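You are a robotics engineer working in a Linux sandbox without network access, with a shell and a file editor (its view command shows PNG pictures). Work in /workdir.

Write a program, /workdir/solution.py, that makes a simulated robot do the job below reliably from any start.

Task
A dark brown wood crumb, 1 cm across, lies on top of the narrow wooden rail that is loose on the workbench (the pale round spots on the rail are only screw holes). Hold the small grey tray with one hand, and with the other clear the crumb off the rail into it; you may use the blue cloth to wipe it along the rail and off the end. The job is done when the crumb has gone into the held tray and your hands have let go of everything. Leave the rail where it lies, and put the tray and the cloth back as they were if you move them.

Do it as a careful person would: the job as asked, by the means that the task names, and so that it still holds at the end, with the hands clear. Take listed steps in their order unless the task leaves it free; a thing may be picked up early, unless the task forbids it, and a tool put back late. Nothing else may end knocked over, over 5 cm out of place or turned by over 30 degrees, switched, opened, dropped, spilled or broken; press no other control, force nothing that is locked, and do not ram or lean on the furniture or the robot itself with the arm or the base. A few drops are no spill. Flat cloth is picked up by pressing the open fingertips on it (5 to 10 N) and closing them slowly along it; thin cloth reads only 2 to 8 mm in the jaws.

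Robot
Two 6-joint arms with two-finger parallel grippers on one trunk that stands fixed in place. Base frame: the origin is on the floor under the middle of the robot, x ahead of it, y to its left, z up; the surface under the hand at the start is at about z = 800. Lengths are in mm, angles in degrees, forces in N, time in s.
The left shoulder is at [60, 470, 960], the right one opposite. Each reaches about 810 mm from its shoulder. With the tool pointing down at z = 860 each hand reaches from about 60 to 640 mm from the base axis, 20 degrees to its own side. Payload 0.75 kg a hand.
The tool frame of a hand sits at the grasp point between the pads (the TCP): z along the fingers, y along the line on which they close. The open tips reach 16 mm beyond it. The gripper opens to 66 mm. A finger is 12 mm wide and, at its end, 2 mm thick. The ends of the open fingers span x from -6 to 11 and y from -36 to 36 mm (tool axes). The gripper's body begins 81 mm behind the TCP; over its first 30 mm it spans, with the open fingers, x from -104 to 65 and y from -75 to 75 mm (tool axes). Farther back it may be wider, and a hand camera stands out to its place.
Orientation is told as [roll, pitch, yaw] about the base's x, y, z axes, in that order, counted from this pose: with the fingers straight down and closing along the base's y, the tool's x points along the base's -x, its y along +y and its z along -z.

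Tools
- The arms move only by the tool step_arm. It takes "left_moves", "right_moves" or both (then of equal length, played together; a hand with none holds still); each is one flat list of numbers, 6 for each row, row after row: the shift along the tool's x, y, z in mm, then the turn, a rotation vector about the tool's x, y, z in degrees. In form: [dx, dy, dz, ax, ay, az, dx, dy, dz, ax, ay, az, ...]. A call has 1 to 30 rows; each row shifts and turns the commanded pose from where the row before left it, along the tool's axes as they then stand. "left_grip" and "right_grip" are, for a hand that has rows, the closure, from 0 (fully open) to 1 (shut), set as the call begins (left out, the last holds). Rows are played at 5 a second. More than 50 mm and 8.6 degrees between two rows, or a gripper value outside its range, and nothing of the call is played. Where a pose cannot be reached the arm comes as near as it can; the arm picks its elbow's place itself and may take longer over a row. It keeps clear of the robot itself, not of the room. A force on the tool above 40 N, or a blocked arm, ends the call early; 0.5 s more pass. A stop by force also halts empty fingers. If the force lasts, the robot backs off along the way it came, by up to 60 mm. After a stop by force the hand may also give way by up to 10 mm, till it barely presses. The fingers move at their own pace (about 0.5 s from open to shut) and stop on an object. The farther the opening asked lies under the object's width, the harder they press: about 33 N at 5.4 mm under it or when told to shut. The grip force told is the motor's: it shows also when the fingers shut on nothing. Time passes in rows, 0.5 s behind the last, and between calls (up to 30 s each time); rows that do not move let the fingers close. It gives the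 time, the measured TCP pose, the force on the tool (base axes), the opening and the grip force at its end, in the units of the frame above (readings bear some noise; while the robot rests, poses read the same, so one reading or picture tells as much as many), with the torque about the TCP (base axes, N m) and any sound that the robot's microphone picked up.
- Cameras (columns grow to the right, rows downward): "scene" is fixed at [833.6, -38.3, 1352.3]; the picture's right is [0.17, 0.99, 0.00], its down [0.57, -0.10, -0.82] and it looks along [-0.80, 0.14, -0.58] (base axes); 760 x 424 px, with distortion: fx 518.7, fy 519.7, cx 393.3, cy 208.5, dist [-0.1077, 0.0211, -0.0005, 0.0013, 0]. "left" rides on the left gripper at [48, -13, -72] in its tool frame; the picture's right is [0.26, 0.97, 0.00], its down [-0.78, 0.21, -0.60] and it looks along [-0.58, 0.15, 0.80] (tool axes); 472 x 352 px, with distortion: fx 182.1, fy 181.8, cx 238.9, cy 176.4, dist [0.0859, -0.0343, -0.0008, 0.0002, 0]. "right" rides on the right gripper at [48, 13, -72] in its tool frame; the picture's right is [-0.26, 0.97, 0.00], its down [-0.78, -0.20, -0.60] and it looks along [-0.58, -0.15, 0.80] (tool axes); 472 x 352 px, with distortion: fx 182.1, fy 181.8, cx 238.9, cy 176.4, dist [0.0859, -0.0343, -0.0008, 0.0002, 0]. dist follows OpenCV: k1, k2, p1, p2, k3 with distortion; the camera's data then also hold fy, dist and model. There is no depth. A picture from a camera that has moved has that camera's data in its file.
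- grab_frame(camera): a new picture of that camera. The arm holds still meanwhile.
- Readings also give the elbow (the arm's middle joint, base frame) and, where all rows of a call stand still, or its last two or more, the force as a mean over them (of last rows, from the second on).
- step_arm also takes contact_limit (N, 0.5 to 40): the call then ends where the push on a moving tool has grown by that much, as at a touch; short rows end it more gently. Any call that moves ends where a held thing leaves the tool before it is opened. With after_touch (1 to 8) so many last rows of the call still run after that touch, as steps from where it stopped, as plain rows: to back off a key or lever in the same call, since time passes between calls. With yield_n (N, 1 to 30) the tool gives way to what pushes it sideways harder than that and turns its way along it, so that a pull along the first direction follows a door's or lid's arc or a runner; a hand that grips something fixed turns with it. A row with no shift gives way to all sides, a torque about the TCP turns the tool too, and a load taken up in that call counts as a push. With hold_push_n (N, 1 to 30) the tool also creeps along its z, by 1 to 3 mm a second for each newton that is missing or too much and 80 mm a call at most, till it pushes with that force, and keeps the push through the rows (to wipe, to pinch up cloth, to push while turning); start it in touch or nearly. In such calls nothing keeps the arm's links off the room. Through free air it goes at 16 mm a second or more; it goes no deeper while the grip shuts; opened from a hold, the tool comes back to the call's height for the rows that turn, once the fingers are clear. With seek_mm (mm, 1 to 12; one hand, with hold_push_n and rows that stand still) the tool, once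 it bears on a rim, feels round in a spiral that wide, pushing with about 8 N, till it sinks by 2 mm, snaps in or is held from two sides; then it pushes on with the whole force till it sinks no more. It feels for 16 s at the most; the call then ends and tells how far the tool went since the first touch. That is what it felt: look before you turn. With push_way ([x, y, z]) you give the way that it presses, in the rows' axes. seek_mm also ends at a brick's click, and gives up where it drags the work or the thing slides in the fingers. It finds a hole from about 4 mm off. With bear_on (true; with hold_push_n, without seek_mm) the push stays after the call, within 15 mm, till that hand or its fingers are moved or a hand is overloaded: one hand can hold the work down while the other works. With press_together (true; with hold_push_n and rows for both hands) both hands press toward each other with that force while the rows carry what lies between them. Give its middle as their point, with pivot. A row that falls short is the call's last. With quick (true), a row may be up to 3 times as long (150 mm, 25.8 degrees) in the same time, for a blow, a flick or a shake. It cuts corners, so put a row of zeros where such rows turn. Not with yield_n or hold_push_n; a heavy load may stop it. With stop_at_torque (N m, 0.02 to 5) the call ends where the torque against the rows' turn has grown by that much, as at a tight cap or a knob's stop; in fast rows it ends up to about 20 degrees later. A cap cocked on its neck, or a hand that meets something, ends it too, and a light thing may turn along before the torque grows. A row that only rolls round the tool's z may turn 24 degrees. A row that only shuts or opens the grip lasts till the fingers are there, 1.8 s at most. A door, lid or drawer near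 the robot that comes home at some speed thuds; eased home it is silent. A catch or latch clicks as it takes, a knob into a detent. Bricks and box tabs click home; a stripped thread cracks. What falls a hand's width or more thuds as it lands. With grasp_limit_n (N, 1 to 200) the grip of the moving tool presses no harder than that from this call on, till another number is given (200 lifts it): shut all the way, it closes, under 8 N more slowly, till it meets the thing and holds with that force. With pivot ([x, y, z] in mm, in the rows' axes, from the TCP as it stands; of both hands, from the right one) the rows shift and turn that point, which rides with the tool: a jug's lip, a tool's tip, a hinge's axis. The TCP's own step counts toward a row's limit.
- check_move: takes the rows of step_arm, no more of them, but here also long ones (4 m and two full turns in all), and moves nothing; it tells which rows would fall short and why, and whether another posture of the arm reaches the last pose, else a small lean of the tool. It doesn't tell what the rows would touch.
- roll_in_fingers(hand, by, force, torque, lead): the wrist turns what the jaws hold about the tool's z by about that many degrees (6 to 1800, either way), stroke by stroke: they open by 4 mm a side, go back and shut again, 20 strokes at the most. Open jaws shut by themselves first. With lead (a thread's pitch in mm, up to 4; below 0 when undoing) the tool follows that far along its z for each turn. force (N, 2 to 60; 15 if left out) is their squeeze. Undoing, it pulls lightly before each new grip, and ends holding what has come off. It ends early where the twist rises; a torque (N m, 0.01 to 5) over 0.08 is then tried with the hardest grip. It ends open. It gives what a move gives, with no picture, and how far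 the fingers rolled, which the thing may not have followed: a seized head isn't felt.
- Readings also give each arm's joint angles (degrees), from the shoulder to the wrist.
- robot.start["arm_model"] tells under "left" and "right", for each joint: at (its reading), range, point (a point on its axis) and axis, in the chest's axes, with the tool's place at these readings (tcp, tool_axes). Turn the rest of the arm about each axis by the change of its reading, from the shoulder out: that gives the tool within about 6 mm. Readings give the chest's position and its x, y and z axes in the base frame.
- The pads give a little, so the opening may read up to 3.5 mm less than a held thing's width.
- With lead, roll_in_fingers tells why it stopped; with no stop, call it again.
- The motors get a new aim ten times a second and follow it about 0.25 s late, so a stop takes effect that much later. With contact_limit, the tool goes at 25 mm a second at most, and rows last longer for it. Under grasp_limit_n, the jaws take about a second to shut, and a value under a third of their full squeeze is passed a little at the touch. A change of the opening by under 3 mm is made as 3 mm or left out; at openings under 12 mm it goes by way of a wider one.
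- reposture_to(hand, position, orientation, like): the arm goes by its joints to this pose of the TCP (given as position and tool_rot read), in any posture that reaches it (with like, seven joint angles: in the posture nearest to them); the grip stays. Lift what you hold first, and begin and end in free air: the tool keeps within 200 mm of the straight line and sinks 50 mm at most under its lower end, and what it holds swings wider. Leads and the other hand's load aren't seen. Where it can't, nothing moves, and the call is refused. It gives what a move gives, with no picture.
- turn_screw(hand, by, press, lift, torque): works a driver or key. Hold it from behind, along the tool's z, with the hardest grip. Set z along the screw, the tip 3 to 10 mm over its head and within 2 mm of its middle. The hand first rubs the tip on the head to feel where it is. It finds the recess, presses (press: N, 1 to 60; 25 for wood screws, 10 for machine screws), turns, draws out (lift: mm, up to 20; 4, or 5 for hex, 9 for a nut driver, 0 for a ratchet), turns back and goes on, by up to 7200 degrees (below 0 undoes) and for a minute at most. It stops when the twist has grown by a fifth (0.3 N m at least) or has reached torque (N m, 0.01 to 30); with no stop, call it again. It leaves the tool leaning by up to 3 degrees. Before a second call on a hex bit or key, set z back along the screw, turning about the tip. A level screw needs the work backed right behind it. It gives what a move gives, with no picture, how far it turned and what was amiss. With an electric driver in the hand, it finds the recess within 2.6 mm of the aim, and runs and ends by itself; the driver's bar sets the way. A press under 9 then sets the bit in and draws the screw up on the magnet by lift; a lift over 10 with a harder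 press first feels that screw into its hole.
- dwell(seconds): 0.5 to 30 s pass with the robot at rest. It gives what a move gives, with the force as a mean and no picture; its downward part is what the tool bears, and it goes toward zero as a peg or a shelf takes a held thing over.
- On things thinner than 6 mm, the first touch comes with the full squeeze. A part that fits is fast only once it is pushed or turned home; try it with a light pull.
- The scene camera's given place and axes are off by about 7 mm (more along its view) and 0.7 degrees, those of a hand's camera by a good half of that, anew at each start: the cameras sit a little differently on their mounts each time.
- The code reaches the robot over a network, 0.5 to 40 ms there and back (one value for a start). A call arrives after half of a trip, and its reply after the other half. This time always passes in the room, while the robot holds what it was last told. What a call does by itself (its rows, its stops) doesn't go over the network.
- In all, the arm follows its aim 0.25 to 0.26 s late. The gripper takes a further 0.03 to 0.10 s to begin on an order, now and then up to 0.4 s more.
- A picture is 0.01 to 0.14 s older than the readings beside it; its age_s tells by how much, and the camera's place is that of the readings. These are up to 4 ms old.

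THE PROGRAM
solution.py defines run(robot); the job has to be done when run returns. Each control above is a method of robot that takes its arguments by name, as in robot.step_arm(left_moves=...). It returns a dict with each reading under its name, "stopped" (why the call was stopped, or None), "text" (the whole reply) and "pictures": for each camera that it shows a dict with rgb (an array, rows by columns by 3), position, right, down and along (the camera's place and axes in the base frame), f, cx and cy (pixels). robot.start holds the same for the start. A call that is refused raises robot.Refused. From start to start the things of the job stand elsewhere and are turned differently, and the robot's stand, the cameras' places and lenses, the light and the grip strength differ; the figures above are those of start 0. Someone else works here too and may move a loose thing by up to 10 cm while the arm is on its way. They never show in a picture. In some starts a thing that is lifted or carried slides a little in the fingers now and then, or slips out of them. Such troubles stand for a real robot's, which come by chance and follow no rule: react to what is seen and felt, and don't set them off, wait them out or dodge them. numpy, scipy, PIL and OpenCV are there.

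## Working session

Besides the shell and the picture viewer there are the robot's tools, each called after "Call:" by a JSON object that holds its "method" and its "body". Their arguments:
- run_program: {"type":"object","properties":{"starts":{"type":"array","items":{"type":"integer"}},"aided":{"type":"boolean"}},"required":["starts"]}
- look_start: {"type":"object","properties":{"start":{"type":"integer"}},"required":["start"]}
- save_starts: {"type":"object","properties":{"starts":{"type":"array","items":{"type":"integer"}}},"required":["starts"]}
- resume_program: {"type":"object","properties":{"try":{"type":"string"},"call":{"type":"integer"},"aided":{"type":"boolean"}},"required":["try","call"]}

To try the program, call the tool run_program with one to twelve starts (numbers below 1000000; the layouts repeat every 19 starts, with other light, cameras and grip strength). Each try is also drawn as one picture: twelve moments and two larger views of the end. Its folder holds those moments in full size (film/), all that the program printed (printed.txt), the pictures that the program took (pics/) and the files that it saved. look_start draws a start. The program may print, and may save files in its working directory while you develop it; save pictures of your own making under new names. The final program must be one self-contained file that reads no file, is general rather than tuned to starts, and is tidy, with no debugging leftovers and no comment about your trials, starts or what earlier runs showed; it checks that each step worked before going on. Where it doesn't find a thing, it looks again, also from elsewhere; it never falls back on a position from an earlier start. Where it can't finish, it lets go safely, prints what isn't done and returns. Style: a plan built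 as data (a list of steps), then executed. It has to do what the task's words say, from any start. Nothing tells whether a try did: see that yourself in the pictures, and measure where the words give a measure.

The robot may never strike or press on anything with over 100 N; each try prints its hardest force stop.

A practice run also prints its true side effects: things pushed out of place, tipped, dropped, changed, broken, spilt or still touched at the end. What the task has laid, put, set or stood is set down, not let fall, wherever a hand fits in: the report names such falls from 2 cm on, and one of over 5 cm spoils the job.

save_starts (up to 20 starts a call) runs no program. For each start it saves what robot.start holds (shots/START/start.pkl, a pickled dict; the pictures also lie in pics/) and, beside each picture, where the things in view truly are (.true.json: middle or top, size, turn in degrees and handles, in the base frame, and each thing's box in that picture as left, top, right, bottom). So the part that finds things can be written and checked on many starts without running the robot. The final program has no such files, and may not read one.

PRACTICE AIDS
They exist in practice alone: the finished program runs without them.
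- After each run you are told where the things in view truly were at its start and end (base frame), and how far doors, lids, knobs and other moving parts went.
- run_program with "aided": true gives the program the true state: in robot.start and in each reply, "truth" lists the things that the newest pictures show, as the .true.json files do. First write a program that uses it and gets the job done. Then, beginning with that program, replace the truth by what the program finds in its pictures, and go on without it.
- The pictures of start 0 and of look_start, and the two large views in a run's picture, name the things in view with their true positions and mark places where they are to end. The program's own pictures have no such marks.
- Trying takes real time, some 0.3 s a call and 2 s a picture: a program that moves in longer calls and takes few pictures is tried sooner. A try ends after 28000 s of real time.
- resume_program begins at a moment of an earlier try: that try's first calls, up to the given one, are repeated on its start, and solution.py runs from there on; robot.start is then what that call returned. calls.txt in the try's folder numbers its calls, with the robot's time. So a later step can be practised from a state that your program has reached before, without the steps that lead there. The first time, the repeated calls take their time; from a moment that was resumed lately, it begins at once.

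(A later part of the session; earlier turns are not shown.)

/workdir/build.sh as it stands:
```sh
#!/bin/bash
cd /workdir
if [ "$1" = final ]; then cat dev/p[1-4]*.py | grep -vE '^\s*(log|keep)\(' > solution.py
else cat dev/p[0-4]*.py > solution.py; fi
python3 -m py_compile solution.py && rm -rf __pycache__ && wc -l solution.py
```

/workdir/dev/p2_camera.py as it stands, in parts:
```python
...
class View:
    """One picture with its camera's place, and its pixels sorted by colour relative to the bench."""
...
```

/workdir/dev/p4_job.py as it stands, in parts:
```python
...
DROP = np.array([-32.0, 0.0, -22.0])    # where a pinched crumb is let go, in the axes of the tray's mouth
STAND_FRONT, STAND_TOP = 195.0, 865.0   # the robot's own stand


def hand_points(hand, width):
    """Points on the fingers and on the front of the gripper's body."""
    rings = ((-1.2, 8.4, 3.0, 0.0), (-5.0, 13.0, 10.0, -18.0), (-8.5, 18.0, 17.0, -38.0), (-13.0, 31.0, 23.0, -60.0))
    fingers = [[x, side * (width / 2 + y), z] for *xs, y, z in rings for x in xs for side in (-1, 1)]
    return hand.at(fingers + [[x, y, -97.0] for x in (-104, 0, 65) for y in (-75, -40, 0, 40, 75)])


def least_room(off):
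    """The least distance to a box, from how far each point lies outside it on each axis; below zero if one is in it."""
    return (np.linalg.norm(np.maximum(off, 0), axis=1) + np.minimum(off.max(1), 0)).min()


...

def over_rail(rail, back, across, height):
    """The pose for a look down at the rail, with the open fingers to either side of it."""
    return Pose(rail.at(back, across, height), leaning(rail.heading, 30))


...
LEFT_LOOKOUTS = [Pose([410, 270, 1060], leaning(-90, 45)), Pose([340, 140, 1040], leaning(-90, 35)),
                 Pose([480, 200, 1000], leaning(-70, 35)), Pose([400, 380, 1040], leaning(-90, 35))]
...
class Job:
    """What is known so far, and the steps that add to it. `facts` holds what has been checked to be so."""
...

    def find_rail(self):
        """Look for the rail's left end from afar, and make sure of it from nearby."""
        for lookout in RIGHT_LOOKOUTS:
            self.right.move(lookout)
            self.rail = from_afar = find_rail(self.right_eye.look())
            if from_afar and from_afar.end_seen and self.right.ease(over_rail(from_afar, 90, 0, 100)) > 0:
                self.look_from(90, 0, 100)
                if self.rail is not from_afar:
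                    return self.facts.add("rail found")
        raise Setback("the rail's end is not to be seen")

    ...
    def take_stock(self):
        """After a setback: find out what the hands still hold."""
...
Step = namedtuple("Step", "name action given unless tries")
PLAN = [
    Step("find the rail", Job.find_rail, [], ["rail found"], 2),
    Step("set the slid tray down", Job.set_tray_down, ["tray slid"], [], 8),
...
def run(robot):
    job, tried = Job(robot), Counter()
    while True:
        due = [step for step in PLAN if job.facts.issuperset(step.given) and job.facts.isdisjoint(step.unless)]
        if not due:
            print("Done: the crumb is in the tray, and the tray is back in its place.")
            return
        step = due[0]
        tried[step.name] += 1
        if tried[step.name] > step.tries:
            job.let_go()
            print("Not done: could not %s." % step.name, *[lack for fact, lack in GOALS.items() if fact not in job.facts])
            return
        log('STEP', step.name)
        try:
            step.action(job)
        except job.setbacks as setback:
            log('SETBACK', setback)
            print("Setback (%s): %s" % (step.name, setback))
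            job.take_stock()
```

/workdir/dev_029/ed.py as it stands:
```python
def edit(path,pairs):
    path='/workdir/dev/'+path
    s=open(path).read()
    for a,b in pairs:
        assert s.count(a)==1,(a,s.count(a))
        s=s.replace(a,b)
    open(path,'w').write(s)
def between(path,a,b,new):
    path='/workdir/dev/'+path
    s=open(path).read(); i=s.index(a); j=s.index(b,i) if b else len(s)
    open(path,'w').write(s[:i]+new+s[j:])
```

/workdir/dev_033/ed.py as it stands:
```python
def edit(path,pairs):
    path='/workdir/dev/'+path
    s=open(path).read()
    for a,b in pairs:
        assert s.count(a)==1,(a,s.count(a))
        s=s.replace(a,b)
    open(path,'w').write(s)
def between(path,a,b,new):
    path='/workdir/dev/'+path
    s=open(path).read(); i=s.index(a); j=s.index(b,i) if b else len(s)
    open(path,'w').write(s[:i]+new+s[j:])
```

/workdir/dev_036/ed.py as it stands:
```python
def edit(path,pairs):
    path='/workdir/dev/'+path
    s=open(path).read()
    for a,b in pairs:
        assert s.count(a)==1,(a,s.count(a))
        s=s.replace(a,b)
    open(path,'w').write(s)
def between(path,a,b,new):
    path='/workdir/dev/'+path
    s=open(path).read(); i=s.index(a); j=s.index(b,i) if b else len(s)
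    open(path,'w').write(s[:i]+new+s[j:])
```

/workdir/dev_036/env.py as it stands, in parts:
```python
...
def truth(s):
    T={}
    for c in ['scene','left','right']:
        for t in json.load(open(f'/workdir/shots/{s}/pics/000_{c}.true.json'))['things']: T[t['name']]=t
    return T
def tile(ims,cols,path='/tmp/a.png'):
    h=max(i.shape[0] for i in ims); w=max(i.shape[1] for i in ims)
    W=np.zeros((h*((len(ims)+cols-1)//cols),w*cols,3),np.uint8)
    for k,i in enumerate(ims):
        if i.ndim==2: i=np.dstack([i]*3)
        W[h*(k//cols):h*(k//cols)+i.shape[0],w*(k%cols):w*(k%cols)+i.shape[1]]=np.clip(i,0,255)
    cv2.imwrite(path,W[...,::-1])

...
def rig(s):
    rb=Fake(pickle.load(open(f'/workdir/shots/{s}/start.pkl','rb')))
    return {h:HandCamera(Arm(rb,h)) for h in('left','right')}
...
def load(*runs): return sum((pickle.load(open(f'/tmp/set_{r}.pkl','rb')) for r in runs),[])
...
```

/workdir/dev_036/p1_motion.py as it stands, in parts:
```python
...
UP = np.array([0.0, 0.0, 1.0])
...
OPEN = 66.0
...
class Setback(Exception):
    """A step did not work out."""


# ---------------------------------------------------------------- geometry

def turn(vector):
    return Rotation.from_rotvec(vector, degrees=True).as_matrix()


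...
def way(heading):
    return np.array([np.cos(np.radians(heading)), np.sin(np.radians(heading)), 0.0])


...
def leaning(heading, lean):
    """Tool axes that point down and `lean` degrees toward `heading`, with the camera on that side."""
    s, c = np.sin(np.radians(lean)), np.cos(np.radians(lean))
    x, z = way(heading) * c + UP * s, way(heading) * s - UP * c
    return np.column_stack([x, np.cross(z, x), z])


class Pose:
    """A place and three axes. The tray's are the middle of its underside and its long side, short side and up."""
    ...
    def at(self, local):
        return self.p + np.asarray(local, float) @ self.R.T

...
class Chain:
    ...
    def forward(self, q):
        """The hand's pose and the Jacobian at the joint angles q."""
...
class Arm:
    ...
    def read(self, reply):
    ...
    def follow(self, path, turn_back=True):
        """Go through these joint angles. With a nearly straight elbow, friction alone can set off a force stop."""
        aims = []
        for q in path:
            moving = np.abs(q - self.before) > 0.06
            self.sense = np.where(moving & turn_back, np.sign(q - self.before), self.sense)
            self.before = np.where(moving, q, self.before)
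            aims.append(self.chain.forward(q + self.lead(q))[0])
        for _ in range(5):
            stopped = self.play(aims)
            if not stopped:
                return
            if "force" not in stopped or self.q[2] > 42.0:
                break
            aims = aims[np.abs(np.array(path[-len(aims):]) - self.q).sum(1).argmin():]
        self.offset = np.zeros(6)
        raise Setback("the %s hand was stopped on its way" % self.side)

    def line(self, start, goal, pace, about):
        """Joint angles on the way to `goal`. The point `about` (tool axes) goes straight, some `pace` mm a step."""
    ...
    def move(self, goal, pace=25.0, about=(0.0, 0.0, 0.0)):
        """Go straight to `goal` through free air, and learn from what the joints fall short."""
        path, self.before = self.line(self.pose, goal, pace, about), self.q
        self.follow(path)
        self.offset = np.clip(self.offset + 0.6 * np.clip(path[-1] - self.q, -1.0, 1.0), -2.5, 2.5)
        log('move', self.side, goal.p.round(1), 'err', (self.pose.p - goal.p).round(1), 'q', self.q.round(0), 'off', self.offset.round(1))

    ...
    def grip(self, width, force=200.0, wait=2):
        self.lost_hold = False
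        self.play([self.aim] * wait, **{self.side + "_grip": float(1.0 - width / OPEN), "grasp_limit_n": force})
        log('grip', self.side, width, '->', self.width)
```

View /tmp/a.png

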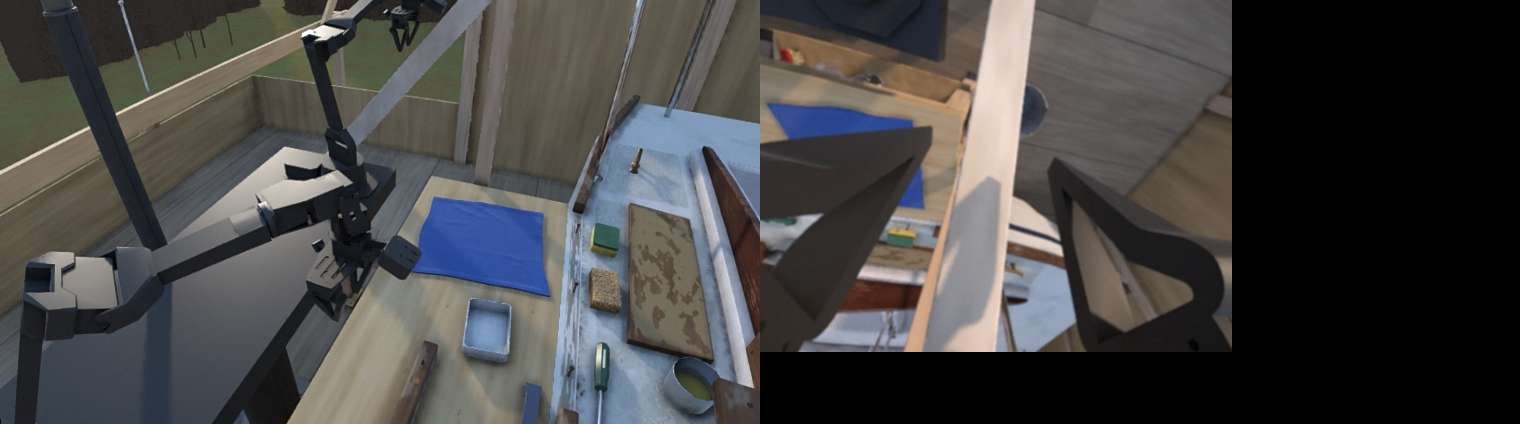

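```bash
cd /workdir; python3 - <<'E'
exec(open('dev/env.py').read())
d=pickle.load(open('shots/348/start.pkl','rb'))
v=View(d['pictures']['scene']); l=View(d['pictures']['left'])
print([m for m in dir(v) if not m.startswith('_')])
print({n:(t.get('centre')) for n,t in truth(348).items()})
im=cv2.resize(d['pictures']['scene']['rgb'][0:200,280:560],None,fx=4,fy=4,interpolation=cv2.INTER_CUBIC)
tile([im],1)
E
sed -n 1,70p dev/p2_camera.py
```

```text
['K', 'axes', 'bench', 'bench_tone', 'blue', 'brown', 'dist', 'edges', 'free', 'grey', 'inside', 'light', 'origin', 'project', 'red', 'rgb', 'shows', 'slide_to', 'sort_colours']
{'screw tray': [567.0, 106.0, 816.0], 'bung chip': [470.0, -30.0, 840.0], 'aft toe rail': [470.0, -300.0, 819.0], 'flat pry bar': [675.0, -131.0, 812.0], 'battery pack': [580.0, -390.0, 822.0]}


# ---------------------------------------------------------------- pictures

def sample(image, pixels):
    grid = np.asarray(pixels, np.float32)
    shape = grid.shape[:-1]
    grid = grid.reshape(-1, shape[-1], 2)
    out = cv2.remap(np.asarray(image, np.float32), grid[..., 0], grid[..., 1], cv2.INTER_LINEAR, borderMode=cv2.BORDER_REPLICATE)
    return out.reshape(shape + image.shape[2:])


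def plane_grid(centre, heading, along, across):
    """Points of a level grid: columns run along `heading`, rows across it."""
    return centre + along[None, :, None] * way(heading) + across[:, None, None] * way(heading + 90)


class View:
    """One picture with its camera's place, and its pixels sorted by colour relative to the bench."""

    def __init__(self, picture):
        self.rgb = np.asarray(picture["rgb"], np.float32)
        self.K = np.array([[picture["f"], 0, picture["cx"]], [0, picture.get("fy", picture["f"]), picture["cy"]], [0, 0, 1.0]])
        self.dist = np.array(picture.get("dist", np.zeros(5)), float)
        self.origin = np.array(picture["position"], float)
        self.axes = Rotation.from_matrix(np.array([picture[k] for k in ("right", "down", "along")], float)).as_matrix()
        self.free = np.ones(self.rgb.shape[:2], np.uint8)
        self.sort_colours()

    def sort_colours(self):
        logs = np.log(cv2.GaussianBlur(self.rgb, (0, 0), 1.0) + 6.0)
        tones = np.dstack([logs[..., 2] - logs[..., 0], logs[..., 0] + logs[..., 2] - 2 * logs[..., 1], logs.mean(2)])
        spots = self.project(plane_grid(np.array([430.0, 0.0, BENCH_Z]), 0, np.arange(-200, 200, 5.0), np.arange(-500, 400, 5.0)))
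        seen = sample(tones, spots)[self.inside(spots)]
        if len(seen) < 200:
            seen = tones[::4, ::4].reshape(-1, 3)
        seen = seen[seen[:, 2] > np.percentile(seen[:, 2], 95) - 0.6]
        seen = seen[seen[:, 0] < np.percentile(seen[:, 0], 5) + 0.35]
        self.bench_tone = np.median(seen[seen[:, 1] < np.percentile(seen[:, 1], 20) + 0.06], 0)
        self.blue, self.red, self.light = np.moveaxis(tones - self.bench_tone, 2, 0)
        red = cv2.GaussianBlur(self.red, (0, 0), 1.0)
        self.bench = (red < 0.05) & (self.blue < 0.28) & (self.light > -0.9)
        self.brown = (red >= 0.05) & (self.blue < 0.22) & (self.light < 0.1)
        self.grey = (self.blue > 0.28) & (self.blue < 0.95) & (self.light > -0.75)

    def project(self, points):
        local = (np.asarray(points, float) - self.origin) @ self.axes.T
        depth = np.maximum(local[..., 2], 1e-3)
        x, y = local[..., 0] / depth, local[..., 1] / depth
        k1, k2, p1, p2, k3 = self.dist
        r2 = x * x + y * y
        gain = 1 + r2 * (k1 + r2 * (k2 + r2 * k3))
        u = self.K[0, 0] * (x * gain + 2 * p1 * x * y + p2 * (r2 + 2 * x * x)) + self.K[0, 2]
        v = self.K[1, 1] * (y * gain + p1 * (r2 + 2 * y * y) + 2 * p2 * x * y) + self.K[1, 2]
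        return np.where((r2 < 3.2)[..., None], np.stack([u, v], -1), -1000.0)

    def slide_to(self, point, z):
        """The point at height z that is seen in the same direction as `point`."""
        ray = point - self.origin
        return self.origin + ray * (z - self.origin[2]) / ray[2]

    def inside(self, pixels):
        h, w = self.rgb.shape[:2]
        return (pixels[..., 0] > 2) & (pixels[..., 0] < w - 3) & (pixels[..., 1] > 2) & (pixels[..., 1] < h - 3)

    def shows(self, pixels):
        return self.inside(pixels) & (sample(self.free, pixels) > 0.99)

    def edges(self, signal, pixels, normals, reach):
        """Where `signal` drops most steeply along each normal, and by how much."""
```

View /tmp/a.png

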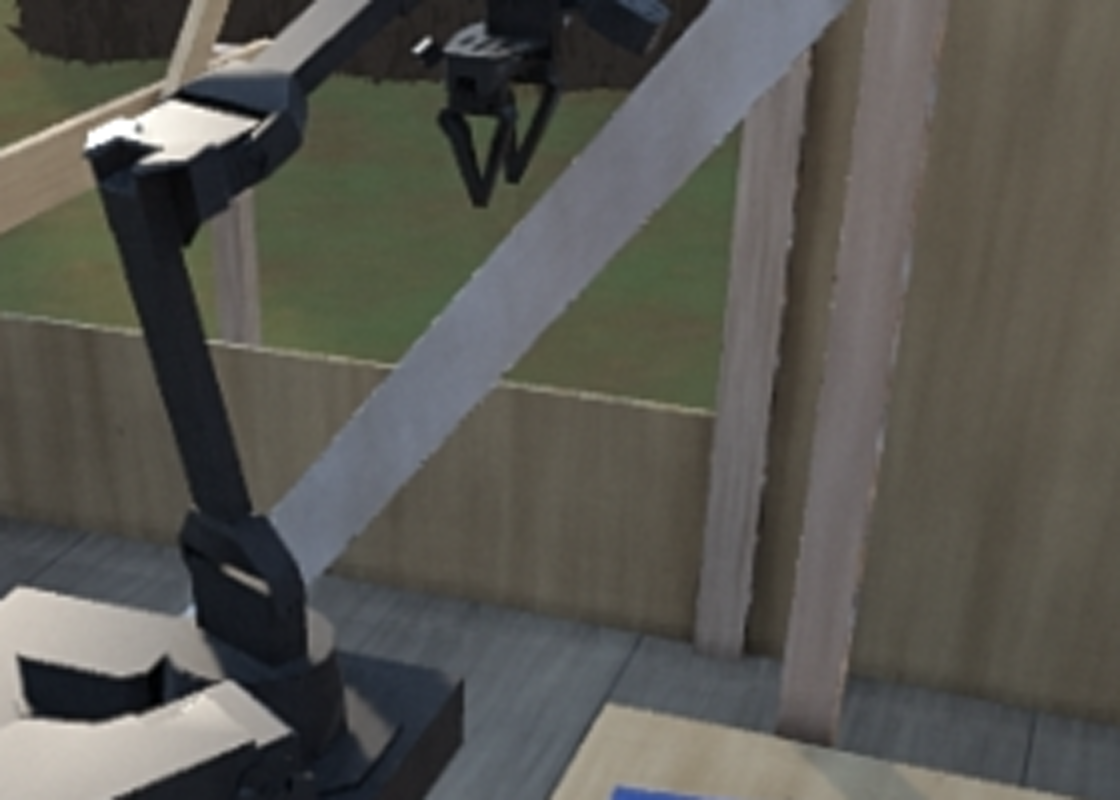

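```bash
cd /workdir; python3 - <<'E'
exec(open('dev/env.py').read())
d=pickle.load(open('shots/348/start.pkl','rb'))
v=View(d['pictures']['scene']); l=View(d['pictures']['left'])
def ray(v,u):
    x=cv2.undistortPoints(np.array([[u]],float),v.K,v.dist)[0,0]
    return np.r_[x,1]@v.axes
def on_y(v,u,y):
    r=ray(v,u); return v.origin+r*(y-v.origin[1])/r[1]
f=lambda u:(280+u[0]/4,u[1]/4)
for y in(700,735):
  for n,u in (('top',(272,505)),('top',(480,268)),('top',(705,5)),('bot',(310,585)),('bot',(580,295)),('bot',(845,5)),('tip',(482,205)),('tip',(513,183)),('post',(783,730)),('post',(840,740)),('post',(862,20)),('post',(945,10))):
    print(y,n,on_y(v,f(u),y))
# left camera: the beam's top face edges
for u in ((232,5),(274,5),(188,250),(248,250),(168,345),(243,345)):
    r=ray(l,u); o=l.origin
    # top face plane: z = z0+ k(x-x0)
    for z0 in (1050,1070):
        t=(z0+1.1*(o[0]-118)-o[2])/(r[2]-1.1*r[0]); print(u,z0,o+r*t)
E
```

```text
700 top [-18.5 700.  919.1]
700 top [ 165.6  700.  1139.6]
700 top [ 319.4  700.  1331.3]
700 bot [ 13.1 700.  849.3]
700 bot [ 243.   700.  1128.5]
700 bot [ 409.7  700.  1338.1]
700 tip [ 166.7  700.  1185.8]
700 tip [ 190.   700.  1203.6]
700 post [429.2 700.  796.9]
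700 post [475.4 700.  798.2]
700 post [ 421.5  700.  1330. ]
700 post [ 472.2  700.  1340.2]
735 top [-36.8 735.  900.7]
735 top [ 153.  735. 1128.]
735 top [ 311.4  735.  1325.6]
735 bot [ -4.3 735.  828.9]
735 bot [ 232.7  735.  1116.6]
735 bot [ 404.5  735.  1332.6]
735 tip [ 154.1  735.  1175.6]
735 tip [ 178.  735. 1194.]
735 post [424.6 735.  774.9]
735 post [472.2 735.  776.1]
735 post [ 416.7  735.  1324.2]
735 post [ 468.9  735.  1334.8]
(232, 5) 1050 [  96.5  686.3 1026.3]
(232, 5) 1070 [  98.3  687.5 1048.4]
(274, 5) 1050 [  84.8  726.2 1013.5]
(274, 5) 1070 [  87.7  723.8 1036.7]
(188, 250) 1050 [ 246.8  694.9 1191.7]
(188, 250) 1070 [ 235.   695.3 1198.7]
(248, 250) 1050 [ 242.7  739.9 1187.2]
(248, 250) 1070 [ 231.3  736.2 1194.6]
(168, 345) 1050 [ 285.7  696.3 1234.5]
(168, 345) 1070 [ 270.4  696.6 1237.6]
(243, 345) 1050 [ 283.7  746.5 1232.3]
(243, 345) 1070 [ 268.5  742.2 1235.6]
```

```bash
cd /workdir; cp -r dev dev_038; python3 - <<'E'
exec(open('dev/ed.py').read())
edit('p1_motion.py',[
('''    """A step did not work out."""
''','''    """A step did not work out."""


class Blocked(Setback):
    """A hand was stopped on its way."""
'''),
('raise Setback("the %s hand was stopped on its way" % self.side)','raise Blocked("the %s hand was stopped on its way" % self.side)'),
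('float(1.0 - width / OPEN), "grasp','max(1.0 - float(width) / OPEN, 0.0), "grasp'),
])
edit('p4_job.py',[
('''def over_rail(rail, back, across, height):''','''def way_in(hand, shoulder):
    """Poses that bring a hand in from the side. A rafter slants up and forward past each shoulder, and the arm
    may reach over it. So the hand goes back to where the rafter is low, and comes round close above the shoulder."""
    side, out = np.sign(shoulder[1]), hand.p - shoulder
    if side * out[1] < 0.5 * out[0]:
        return []
    back = shoulder + [-120.0, side * max(side * out[1], 90.0), out[2]]
    arc = [(110, 380, 170)] * int(side * out[1] > 200) + [(110, 90, 170), (70, 90, 170), (30, 90, 170), (-10, 110, 170), (-35, 300, 120)]
    return [Pose(back, hand.R)] + [Pose(shoulder + way(side * bearing) * radius + UP * up, leaning(180, 0)) for bearing, radius, up in arc]


def over_rail(rail, back, across, height):'''),
('''    def find_rail(self):
''','''    def bring_hands_in(self):
        for arm in (self.left, self.right):
            for pose in way_in(arm.pose, arm.chain.points[1]):
                arm.move(pose, pace=12.0)
        self.facts.add("hands in front")

    def find_rail(self):
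'''),
('''    Step("find the rail", Job''','''    Step("bring the hands in front", Job.bring_hands_in, [], ["hands in front"], 3),
    Step("find the rail", Job'''),
('job, tried = Job(robot), Counter()','job, tried, blocked = Job(robot), Counter(), Counter()'),
('if tried[step.name] > step.tries:','if tried[step.name] > step.tries or blocked[step.name] > 3:'),
('''            job.take_stock()
''','''            blocked[step.name] += isinstance(setback, Blocked)
            job.take_stock()
'''),
])
E
cat > dev/wayin.py <<'E'
exec(open('/workdir/dev/env.py').read())
def body(arm,q):
    ch=arm.chain; R,t=np.eye(3),np.zeros(3); pts=[]
    for axis,point,T in zip(ch.axes,ch.points,turn(ch.axes*(q-ch.q0)[:,None])):
        pts.append(R@point+t); t,R=t+R@(point-T@point),R@T
    hand=ch.forward(q)[0]
    links=np.concatenate([np.linspace(pts[a],pts[b],20) for a,b in((1,2),(2,4),(4,5))])
    box=hand.at([[x,y,z] for x in np.linspace(-104,65,9) for y in np.linspace(-75,75,9) for z in(-97,-127)])
    return links,np.r_[hand_points(hand,66)[:16],box]
def clear(P,dx,dy):
    x=P[:,0]-dx; y=P[:,1]-dy; z=P[:,2]
    top=(z-(1135+1.22*(x-165)))/1.577; bot=((1125+1.22*(x-240))-z)/1.577
    a=least_room(np.column_stack([np.abs(y-717)-23,np.maximum(top,bot)]))
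    b=least_room(np.column_stack([np.abs(y-717)-25,np.abs(x-448)-25]))
    return min(a,b)
for s in(306,310,348):
    arm=rig(s)['left'].arm; c=truth(s)['aft toe rail']['centre']
    print(s,c,'start',[round(clear(P,c[0]-470,c[1]+300)) for P in body(arm,arm.q)])
    for k,goal in enumerate(way_in(arm.pose,arm.chain.points[1])+[LEFT_LOOKOUTS[0]]):
        path=arm.line(arm.pose,goal,12.0,np.zeros(3))
        B=[body(arm,q) for q in path]
        own=[round(min(clear(b[i],c[0]-470,c[1]+300) for b in B)) for i in(0,1)]
        worst=[round(min(clear(b[i],dx,dy) for b in B for dx in(0,-50) for dy in(0,-50))) for i in(0,1)]
        arm.q,arm.pose=path[-1],goal
        print('  ',goal.p.round(),len(path),'q',arm.q.round(),'maxstep',np.abs(np.diff(path,axis=0)).max().round(1),'own',own,'worst',worst)
E
python3 dev/wayin.py
```

```text
306 [420.0, -350.0, 819.0] start [73, 26]
   [ -60.  791. 1158.] 31 q [-110.    1.   66.   -0.  113. -111.] maxstep 2.1 own [76, 26] worst [51, -22]
   [ -70.  827. 1130.] 5 q [-110.    7.   65.   -0.  108. -110.] maxstep 1.4 own [133, 133] worst [133, 122]
   [  29.  555. 1130.] 31 q [-110.  -47.  110.   -0.  117. -110.] maxstep 2.1 own [136, 47] worst [136, 47]
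   [  91.  555. 1130.] 7 q [-70. -47. 110.  -0. 117. -70.] maxstep 7.4 own [124, 14] worst [124, 14]
   [ 138.  515. 1130.] 7 q [-30. -47. 110.  -0. 117. -30.] maxstep 7.4 own [124, 18] worst [124, 18]
   [ 168.  451. 1130.] 8 q [ 10. -43. 108.   0. 115.  10.] maxstep 6.6 own [142, 59] worst [142, 59]
   [ 306.  298. 1080.] 23 q [ 35. -11.  95.   0.  96.  35.] maxstep 1.9 own [159, 122] worst [159, 122]
   [ 410.  270. 1060.] 26 q [  8.  -0. 100.  46.  78.  89.] maxstep 2.7 own [174, 188] worst [174, 188]
310 [470.0, -300.0, 819.0] start [40, 84]
   [-60. 899. 999.] 32 q [-106.   17.   75.   -0.   87. -106.] maxstep 1.6 own [43, 84] worst [7, 84]
   [ -70.  827. 1130.] 16 q [-110.    7.   65.   -0.  108. -110.] maxstep 1.7 own [168, 109] worst [105, 85]
   [  29.  555. 1130.] 31 q [-110.  -47.  110.   -0.  117. -110.] maxstep 2.1 own [197, 97] worst [136, 47]
   [  91.  555. 1130.] 7 q [-70. -47. 110.  -0. 117. -70.] maxstep 7.4 own [187, 73] worst [124, 14]
   [ 138.  515. 1130.] 7 q [-30. -47. 110.  -0. 117. -30.] maxstep 7.4 own [188, 75] worst [125, 18]
   [ 168.  451. 1130.] 8 q [ 10. -43. 108.   0. 115.  10.] maxstep 6.6 own [204, 109] worst [143, 59]
   [ 306.  298. 1080.] 23 q [ 35. -11.  95.   0.  96.  35.] maxstep 1.9 own [215, 172] worst [159, 122]
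   [ 410.  270. 1060.] 26 q [  8.  -0. 100.  46.  78.  89.] maxstep 2.7 own [224, 241] worst [174, 188]
348 [470.0, -300.0, 819.0] start [99, 9]
   [ -60.  712. 1181.] 24 q [-116.  -11.   75.   -0.  116. -116.] maxstep 2.8 own [103, 13] worst [64, -19]
   [ -70.  827. 1130.] 14 q [-110.    7.   65.   -0.  108. -110.] maxstep 1.6 own [194, 160] worst [133, 122]
   [  29.  555. 1130.] 31 q [-110.  -47.  110.   -0.  117. -110.] maxstep 2.1 own [197, 97] worst [136, 47]
   [  91.  555. 1130.] 7 q [-70. -47. 110.  -0. 117. -70.] maxstep 7.4 own [187, 74] worst [124, 14]
   [ 138.  515. 1130.] 7 q [-30. -47. 110.  -0. 117. -30.] maxstep 7.4 own [188, 75] worst [125, 18]
   [ 168.  451. 1130.] 8 q [ 10. -43. 108.   0. 115.  10.] maxstep 6.6 own [204, 109] worst [143, 59]
   [ 306.  298. 1080.] 23 q [ 35. -11.  95.   0.  96.  35.] maxstep 1.9 own [215, 172] worst [159, 122]
   [ 410.  270. 1060.] 26 q [  8.  -0. 100.  46.  78.  89.] maxstep 2.7 own [224, 241] worst [174, 188]
```

```bash
cd /workdir; python3 - <<'E'
exec(open('dev/ed.py').read())
edit('p4_job.py',[
('''    back = shoulder + [-120.0, side * max(side * out[1], 90.0), out[2]]
    arc = [(110, 380, 170)] * int(side * out[1] > 200) + [(110, 90, 170), (70, 90, 170), (30, 90, 170), (-10, 110, 170), (-35, 300, 120)]
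    return [Pose(back, hand.R)] + [Pose(shoulder + way(side * bearing) * radius + UP * up, leaning(180, 0)) for bearing, radius, up in arc]
''','''    reach = max(side * out[1], 70.0)
    points = [(-120, reach, out[2]), (-130, min(reach, 350.0), 170)] + ROUND_SHOULDER
    return [Pose(shoulder + [x, side * y, z], leaning(180, 0)) for x, y, z in points]
'''),
('''STAND_FRONT, STAND_TOP = 195.0, 865.0   # the robot's own stand
''','''STAND_FRONT, STAND_TOP = 195.0, 865.0   # the robot's own stand
ROUND_SHOULDER = [(-40, 65, 170), (25, 65, 170), (70, 25, 170), (110, -30, 170), (245, -170, 120)]     # ahead, outward, up
'''),
('arm.move(pose, pace=12.0)\n        self.facts.add("hands in front")','arm.move(pose, pace=10.0)\n        self.facts.add("hands in front")'),
])
E
python3 dev/wayin.py; ./build.sh
```

```text
306 [420.0, -350.0, 819.0] start [73, 26]
   [ -60.  791. 1158.] 31 q [-110.    1.   66.   -0.  113. -111.] maxstep 2.1 own [76, 26] worst [51, -22]
   [ -70.  791. 1130.] 4 q [-112.   -0.   74.   -0.  107. -112.] maxstep 2.2 own [148, 124] worst [148, 121]
   [  20.  535. 1130.] 29 q [-121.  -49.  110.   -0.  119. -122.] maxstep 2.1 own [153, 59] worst [153, 59]
   [  85.  535. 1130.] 7 q [-69. -50. 111.  -0. 119. -69.] maxstep 10.0 own [142, 34] worst [142, 34]
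   [ 130.  495. 1130.] 7 q [-20. -49. 110.  -0. 119. -20.] maxstep 9.3 own [143, 38] worst [143, 38]
   [ 170.  440. 1130.] 8 q [ 15. -43. 108.   0. 115.  15.] maxstep 5.9 own [162, 79] worst [162, 79]
   [ 305.  300. 1080.] 21 q [ 35. -11.  96.   0.  96.  35.] maxstep 1.9 own [158, 133] worst [158, 133]
   [ 410.  270. 1060.] 26 q [  8.  -0. 100.  46.  78.  89.] maxstep 2.7 own [174, 187] worst [174, 187]
310 [470.0, -300.0, 819.0] start [40, 84]
   [-60. 899. 999.] 32 q [-106.   17.   76.   -0.   87. -106.] maxstep 1.6 own [43, 84] worst [7, 84]
   [ -70.  820. 1130.] 17 q [-110.    5.   67.   -0.  108. -110.] maxstep 1.6 own [168, 108] worst [105, 83]
   [  20.  535. 1130.] 32 q [-122.  -49.  110.   -0.  119. -122.] maxstep 2.1 own [200, 107] worst [140, 58]
   [  85.  535. 1130.] 7 q [-69. -50. 111.  -0. 119. -69.] maxstep 10.1 own [205, 93] worst [142, 34]
   [ 130.  495. 1130.] 7 q [-20. -49. 110.  -0. 119. -20.] maxstep 9.3 own [206, 95] worst [143, 38]
   [ 170.  440. 1130.] 8 q [ 15. -43. 108.   0. 115.  15.] maxstep 5.9 own [217, 129] worst [162, 79]
   [ 305.  300. 1080.] 21 q [ 35. -11.  96.   0.  96.  35.] maxstep 1.9 own [214, 183] worst [158, 133]
   [ 410.  270. 1060.] 26 q [  8.  -0. 100.  46.  78.  89.] maxstep 2.7 own [224, 241] worst [174, 187]
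348 [470.0, -300.0, 819.0] start [99, 9]
   [ -60.  712. 1181.] 24 q [-116.  -11.   75.   -0.  116. -116.] maxstep 2.8 own [103, 13] worst [64, -19]
   [ -70.  712. 1130.] 6 q [-118.  -14.   88.   -0.  105. -118.] maxstep 2.7 own [224, 160] worst [174, 121]
   [  20.  535. 1130.] 21 q [-122.  -49.  110.   -0.  119. -122.] maxstep 2.1 own [224, 115] worst [171, 60]
   [  85.  535. 1130.] 7 q [-69. -50. 111.  -0. 119. -69.] maxstep 10.0 own [205, 93] worst [142, 34]
   [ 130.  495. 1130.] 7 q [-20. -49. 110.  -0. 119. -20.] maxstep 9.3 own [206, 95] worst [143, 38]
   [ 170.  440. 1130.] 8 q [ 15. -43. 108.   0. 115.  15.] maxstep 5.9 own [217, 129] worst [162, 79]
   [ 305.  300. 1080.] 21 q [ 35. -11.  96.   0.  96.  35.] maxstep 1.9 own [214, 183] worst [158, 133]
   [ 410.  270. 1060.] 26 q [  8.  -0. 100.  46.  78.  89.] maxstep 2.7 own [224, 241] worst [174, 187]
1469 solution.py
```

Call:
{"method": "run_program", "body": {"starts": [306,310,348]}}

```text
start 306: the program ran to its end; ended at 142 s after 110 calls; force stops 0; side effects: none; picture: runs/047_start306/film.png
truly, at the start (base frame, mm): screw tray middle [526.0, 69.0, 816.0], turned -142.0 degrees; bung chip middle [420.0, -80.0, 840.0], turned 90.0 degrees; aft toe rail middle [420.0, -350.0, 819.0], turned 90.0 degrees; flat pry bar middle [625.0, -181.0, 812.0], turned 90.0 degrees; spare pack release button middle [473.0, -440.0, 825.0], slid to -0.0 (shut 0.0, open 4.0); battery pack middle [530.0, -440.0, 822.0], turned 180.0 degrees; toe rail screw middle [688.0, 12.0, 807.0], turned 90.0 degrees
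truly, at the end (base frame, mm): screw tray middle [528.0, 67.0, 816.0], turned -142.0 degrees; bung chip middle [534.0, 35.0, 806.0], turned -113.0 degrees; aft toe rail middle [419.0, -350.0, 819.0], turned 90.0 degrees; toe rail screw middle [688.0, 243.0, 807.0], turned 90.0 degrees; toe rail screw middle [688.0, 12.0, 807.0], turned 90.0 degrees; flat pry bar middle [625.0, -181.0, 812.0], turned 90.0 degrees; spare pack release button middle [473.0, -440.0, 825.0], slid to -0.0 (shut 0.0, open 4.0); microfibre cloth middle [449.0, 351.0, 803.0], its own corners [[636.0, 206.0, 804.0], [593.0, 527.0, 803.0], [273.0, 490.0, 804.0], [315.0, 170.0, 803.0]], 100% lying open; long screwdriver middle [745.0, -31.0, 813.0], turned -92.0 degrees; battery pack middle [530.0, -440.0, 822.0], turned 180.0 degrees; sanding block middle [755.0, 260.0, 815.0], turned 92.0 degrees; forward toe rail middle [688.0, -402.0, 819.0], turned 90.0 degrees; toe rail screw middle [688.0, 473.0, 807.0], turned 90.0 degrees; sponge middle [760.0, 450.0, 816.0]; battery charger middle [560.0, -585.0, 824.0], turned 90.0 degrees; rubber mallet middle [795.0, -440.0, 825.0], turned 93.0 degrees
truly, parts that move: spare pack release button slides from 0 (shut) to 4 (open) mm: -0 at the start, -0 to -0 on the way, -0 at the end
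Done: the crumb is in the tray, and the tray is back in its place.

start 310: the program ran to its end; ended at 186 s after 160 calls; force stops 0; side effects: none; picture: runs/047_start310/film.png
truly, at the start (base frame, mm): screw tray middle [567.0, 106.0, 816.0], turned -83.0 degrees; aft toe rail middle [470.0, -300.0, 819.0], turned 90.0 degrees; flat pry bar middle [675.0, -131.0, 812.0], turned 90.0 degrees; battery pack middle [580.0, -390.0, 822.0], turned 180.0 degrees
truly, at the end (base frame, mm): screw tray middle [570.0, 105.0, 816.0], turned -82.0 degrees; bung chip middle [573.0, 66.0, 806.0], turned 124.0 degrees; aft toe rail middle [470.0, -302.0, 819.0], turned 90.0 degrees; flat pry bar middle [675.0, -131.0, 812.0], turned 90.0 degrees; toe rail screw middle [738.0, 293.0, 807.0], turned 90.0 degrees; toe rail screw middle [738.0, 62.0, 807.0], turned 90.0 degrees; spare pack release button middle [523.0, -390.0, 825.0], slid to -0.0 (shut 0.0, open 4.0); microfibre cloth middle [499.0, 401.0, 803.0], its own corners [[686.0, 256.0, 804.0], [643.0, 577.0, 803.0], [323.0, 540.0, 804.0], [365.0, 220.0, 803.0]], 100% lying open; battery pack middle [580.0, -390.0, 822.0], turned 180.0 degrees; long screwdriver middle [795.0, 19.0, 813.0], turned -92.0 degrees; sanding block middle [805.0, 310.0, 815.0], turned 92.0 degrees; forward toe rail middle [738.0, -352.0, 819.0], turned 90.0 degrees; battery charger middle [610.0, -535.0, 824.0], turned 90.0 degrees; oil pot middle [960.0, 95.0, 828.0], turned 90.0 degrees
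truly, parts that move: spare pack release button slides from 0 (shut) to 4 (open) mm: -0 at the start, -0 to -0 on the way, -0 at the end
Done: the crumb is in the tray, and the tray is back in its place.

start 348: the program ran to its end; ended at 143 s after 112 calls; force stops 0; side effects: none; picture: runs/047_start348/film.png
truly, at the start (base frame, mm): screw tray middle [567.0, 106.0, 816.0], turned -83.0 degrees; bung chip middle [470.0, -30.0, 840.0], turned 90.0 degrees; aft toe rail middle [470.0, -300.0, 819.0], turned 90.0 degrees; flat pry bar middle [675.0, -131.0, 812.0], turned 90.0 degrees; battery pack middle [580.0, -390.0, 822.0], turned 180.0 degrees
truly, at the end (base frame, mm): screw tray middle [566.0, 104.0, 816.0], turned -83.0 degrees; bung chip middle [572.0, 56.0, 807.0], turned 178.0 degrees; aft toe rail middle [470.0, -297.0, 819.0], turned 90.0 degrees; flat pry bar middle [675.0, -131.0, 812.0], turned 90.0 degrees; toe rail screw middle [738.0, 293.0, 807.0], turned 90.0 degrees; toe rail screw middle [738.0, 62.0, 807.0], turned 90.0 degrees; spare pack release button middle [523.0, -390.0, 825.0], slid to -0.0 (shut 0.0, open 4.0); microfibre cloth middle [499.0, 401.0, 803.0], its own corners [[686.0, 256.0, 804.0], [643.0, 577.0, 803.0], [323.0, 540.0, 804.0], [365.0, 220.0, 803.0]], 100% lying open; battery pack middle [580.0, -390.0, 822.0], turned 180.0 degrees; long screwdriver middle [795.0, 19.0, 813.0], turned -92.0 degrees; sanding block middle [805.0, 310.0, 815.0], turned 92.0 degrees; forward toe rail middle [738.0, -352.0, 819.0], turned 90.0 degrees; battery charger middle [610.0, -535.0, 824.0], turned 90.0 degrees; sponge middle [810.0, 500.0, 816.0]; oil pot middle [960.0, 95.0, 828.0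], turned 90.0 degrees
truly, parts that move: spare pack release button slides from 0 (shut) to 4 (open) mm: -0 at the start, -0 to -0 on the way, -0 at the end
Done: the crumb is in the tray, and the tray is back in its place.
```

```bash
cd /workdir; for s in 306 310 348; do head -10 runs/047_start$s/log.txt | cut -c1-150; grep -c SETBACK runs/047_start$s/log.txt; done; ./build.sh final; awk 'length>132' solution.py | wc -l; python3 -m pyflakes solution.py 2>&1 | head
```

```text
STEP bring the hands in front
move left [ -60.1  791.2 1158.4] err [-0.7  2.2 -5.6] q [-111.    2.   66.    1.  113. -111.] off [ 0.3 -0.4 -0.1 -0.5  0.   0. ]
move left [ -70.1  791.2 1130. ] err [-0.5  1.3  0.9] q [-112.    0.   73.    0.  107. -112.] off [ 0.5 -0.5  0.1 -0.8  0.   0.1]
move left [  19.9  535.  1130. ] err [-0.5 -4.6 -1.4] q [-124.  -50.  111.    0.  118. -124.] off [ 1.1  0.1 -0.4 -0.9  0.4  0.7]
move left [  84.9  535.  1130. ] err [-1.9 -0.2 -1. ] q [-69. -50. 111.  -1. 119. -69.] off [ 0.9  0.3 -0.6 -0.6  0.5  0.7]
move left [ 129.9  495.  1130. ] err [-0.8  0.2 -0.7] q [-16. -49. 111.  -1. 119. -17.] off [ 0.3  0.3 -0.7  0.   0.4  0.1]
move left [ 169.9  440.  1130. ] err [ 1.3 -1.5 -1.4] q [ 18. -42. 108.  -1. 115.  17.] off [-0.3 -0.1 -0.7  0.6  0.3 -0.5]
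move left [ 304.9  300.  1080. ] err [ 1.2 -1.6 -5.6] q [ 35. -10.  96.  -0.  96.  35.] off [-0.6 -0.7 -0.6  0.9  0.2 -0.6]
STEP find the rail
move right [ 400. -160. 1020.] err [0.9 0.6 0.1] q [26.  6. 98. 43. 63. 99.] off [ 0.1 -0.3  0.3 -0.3 -0.4  0.4]
0
STEP bring the hands in front
move left [-60.  898.9 998.5] err [ 1.6 -0.3 -3.2] q [-106.   18.   76.    1.   87. -106.] off [ 0.1 -0.2 -0.  -0.4 -0.1  0. ]
move left [ -70.  820. 1130.] err [-2.8 -1.4 -2.7] q [-111.    5.   67.    1.  108. -111.] off [ 0.6 -0.2 -0.5 -0.9  0.1  0.3]
move left [  20.  535. 1130.] err [-3.9 -4.5  0.6] q [-128.  -50.  111.    1.  118. -127.] off [ 1.2  0.4 -0.6 -1.3  0.5  0.9]
move left [  85.  535. 1130.] err [-3.2 -1.2 -0.5] q [-68. -51. 111.  -1. 119. -68.] off [ 0.6  0.9 -0.8 -0.7  0.6  0.5]
move left [ 130.  495. 1130.] err [-0.6  0.  -0.6] q [-16. -49. 110.  -2. 119. -16.] off [ 0.   0.8 -0.8 -0.1  0.3 -0.1]
move left [ 170.  440. 1130.] err [ 0.9 -0.9 -2.8] q [ 19. -42. 108.  -2. 115.  18.] off [-0.6  0.3 -1.   0.5  0.2 -0.7]
move left [ 305.  300. 1080.] err [ 2.1 -1.7 -8.1] q [ 35. -10.  96.  -1.  96.  35.] off [-1.  -0.3 -1.1  1.1  0.3 -0.8]
STEP find the rail
move right [ 400. -160. 1020.] err [-0.9  0.6  2.3] q [ 26.   5.  99.  43.  62. 100.] off [ 0.   0.2 -0.1 -0.2 -0.   0.2]
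0
STEP bring the hands in front
move left [ -60.   712.3 1180.6] err [-1.3  1.9 -3.6] q [-117.  -11.   76.    0.  116. -117.] off [ 0.3 -0.4 -0.1 -0.3  0.1  0.1]
move left [ -70.   712.3 1130.2] err [-0.4  0.1  0.8] q [-119.  -14.   88.    0.  106. -118.] off [ 0.5 -0.4  0.  -0.6 -0.   0.1]
move left [  20.   535.  1130.2] err [-0.1 -1.9  0.5] q [-123.  -50.  110.    0.  118. -123.] off [ 1.1  0.1 -0.  -0.7  0.1  0.7]
move left [  85.   535.  1130.2] err [-1.1 -0.3 -1. ] q [-68. -50. 111.  -1. 119. -68.] off [ 0.5  0.2 -0.2 -0.2  0.2  0.1]
move left [ 130.   495.  1130.2] err [ 0.3  0.1 -1.1] q [-18. -49. 111.  -1. 119. -18.] off [-0.1  0.2 -0.3  0.3  0.2 -0.5]
move left [ 170.   440.  1130.2] err [-0.  -0.7 -1.8] q [ 17. -42. 108.  -1. 115.  16.] off [-0.7 -0.1 -0.4  0.6  0.1 -0.7]
move left [ 305.   300.  1080.2] err [ 2.2  2.3 -6.2] q [ 34. -11.  96.  -0.  96.  34.] off [-0.5 -0.6 -0.7  0.8  0.1 -0.5]
STEP find the rail
move right [ 400. -160. 1020.] err [0.7 0.5 1.2] q [26.  5. 99. 43. 62. 99.] off [ 0.  -0.   0.1 -0.2  0.   0.2]
0
1431 solution.py
0
python3.13: No module named pyflakes
```

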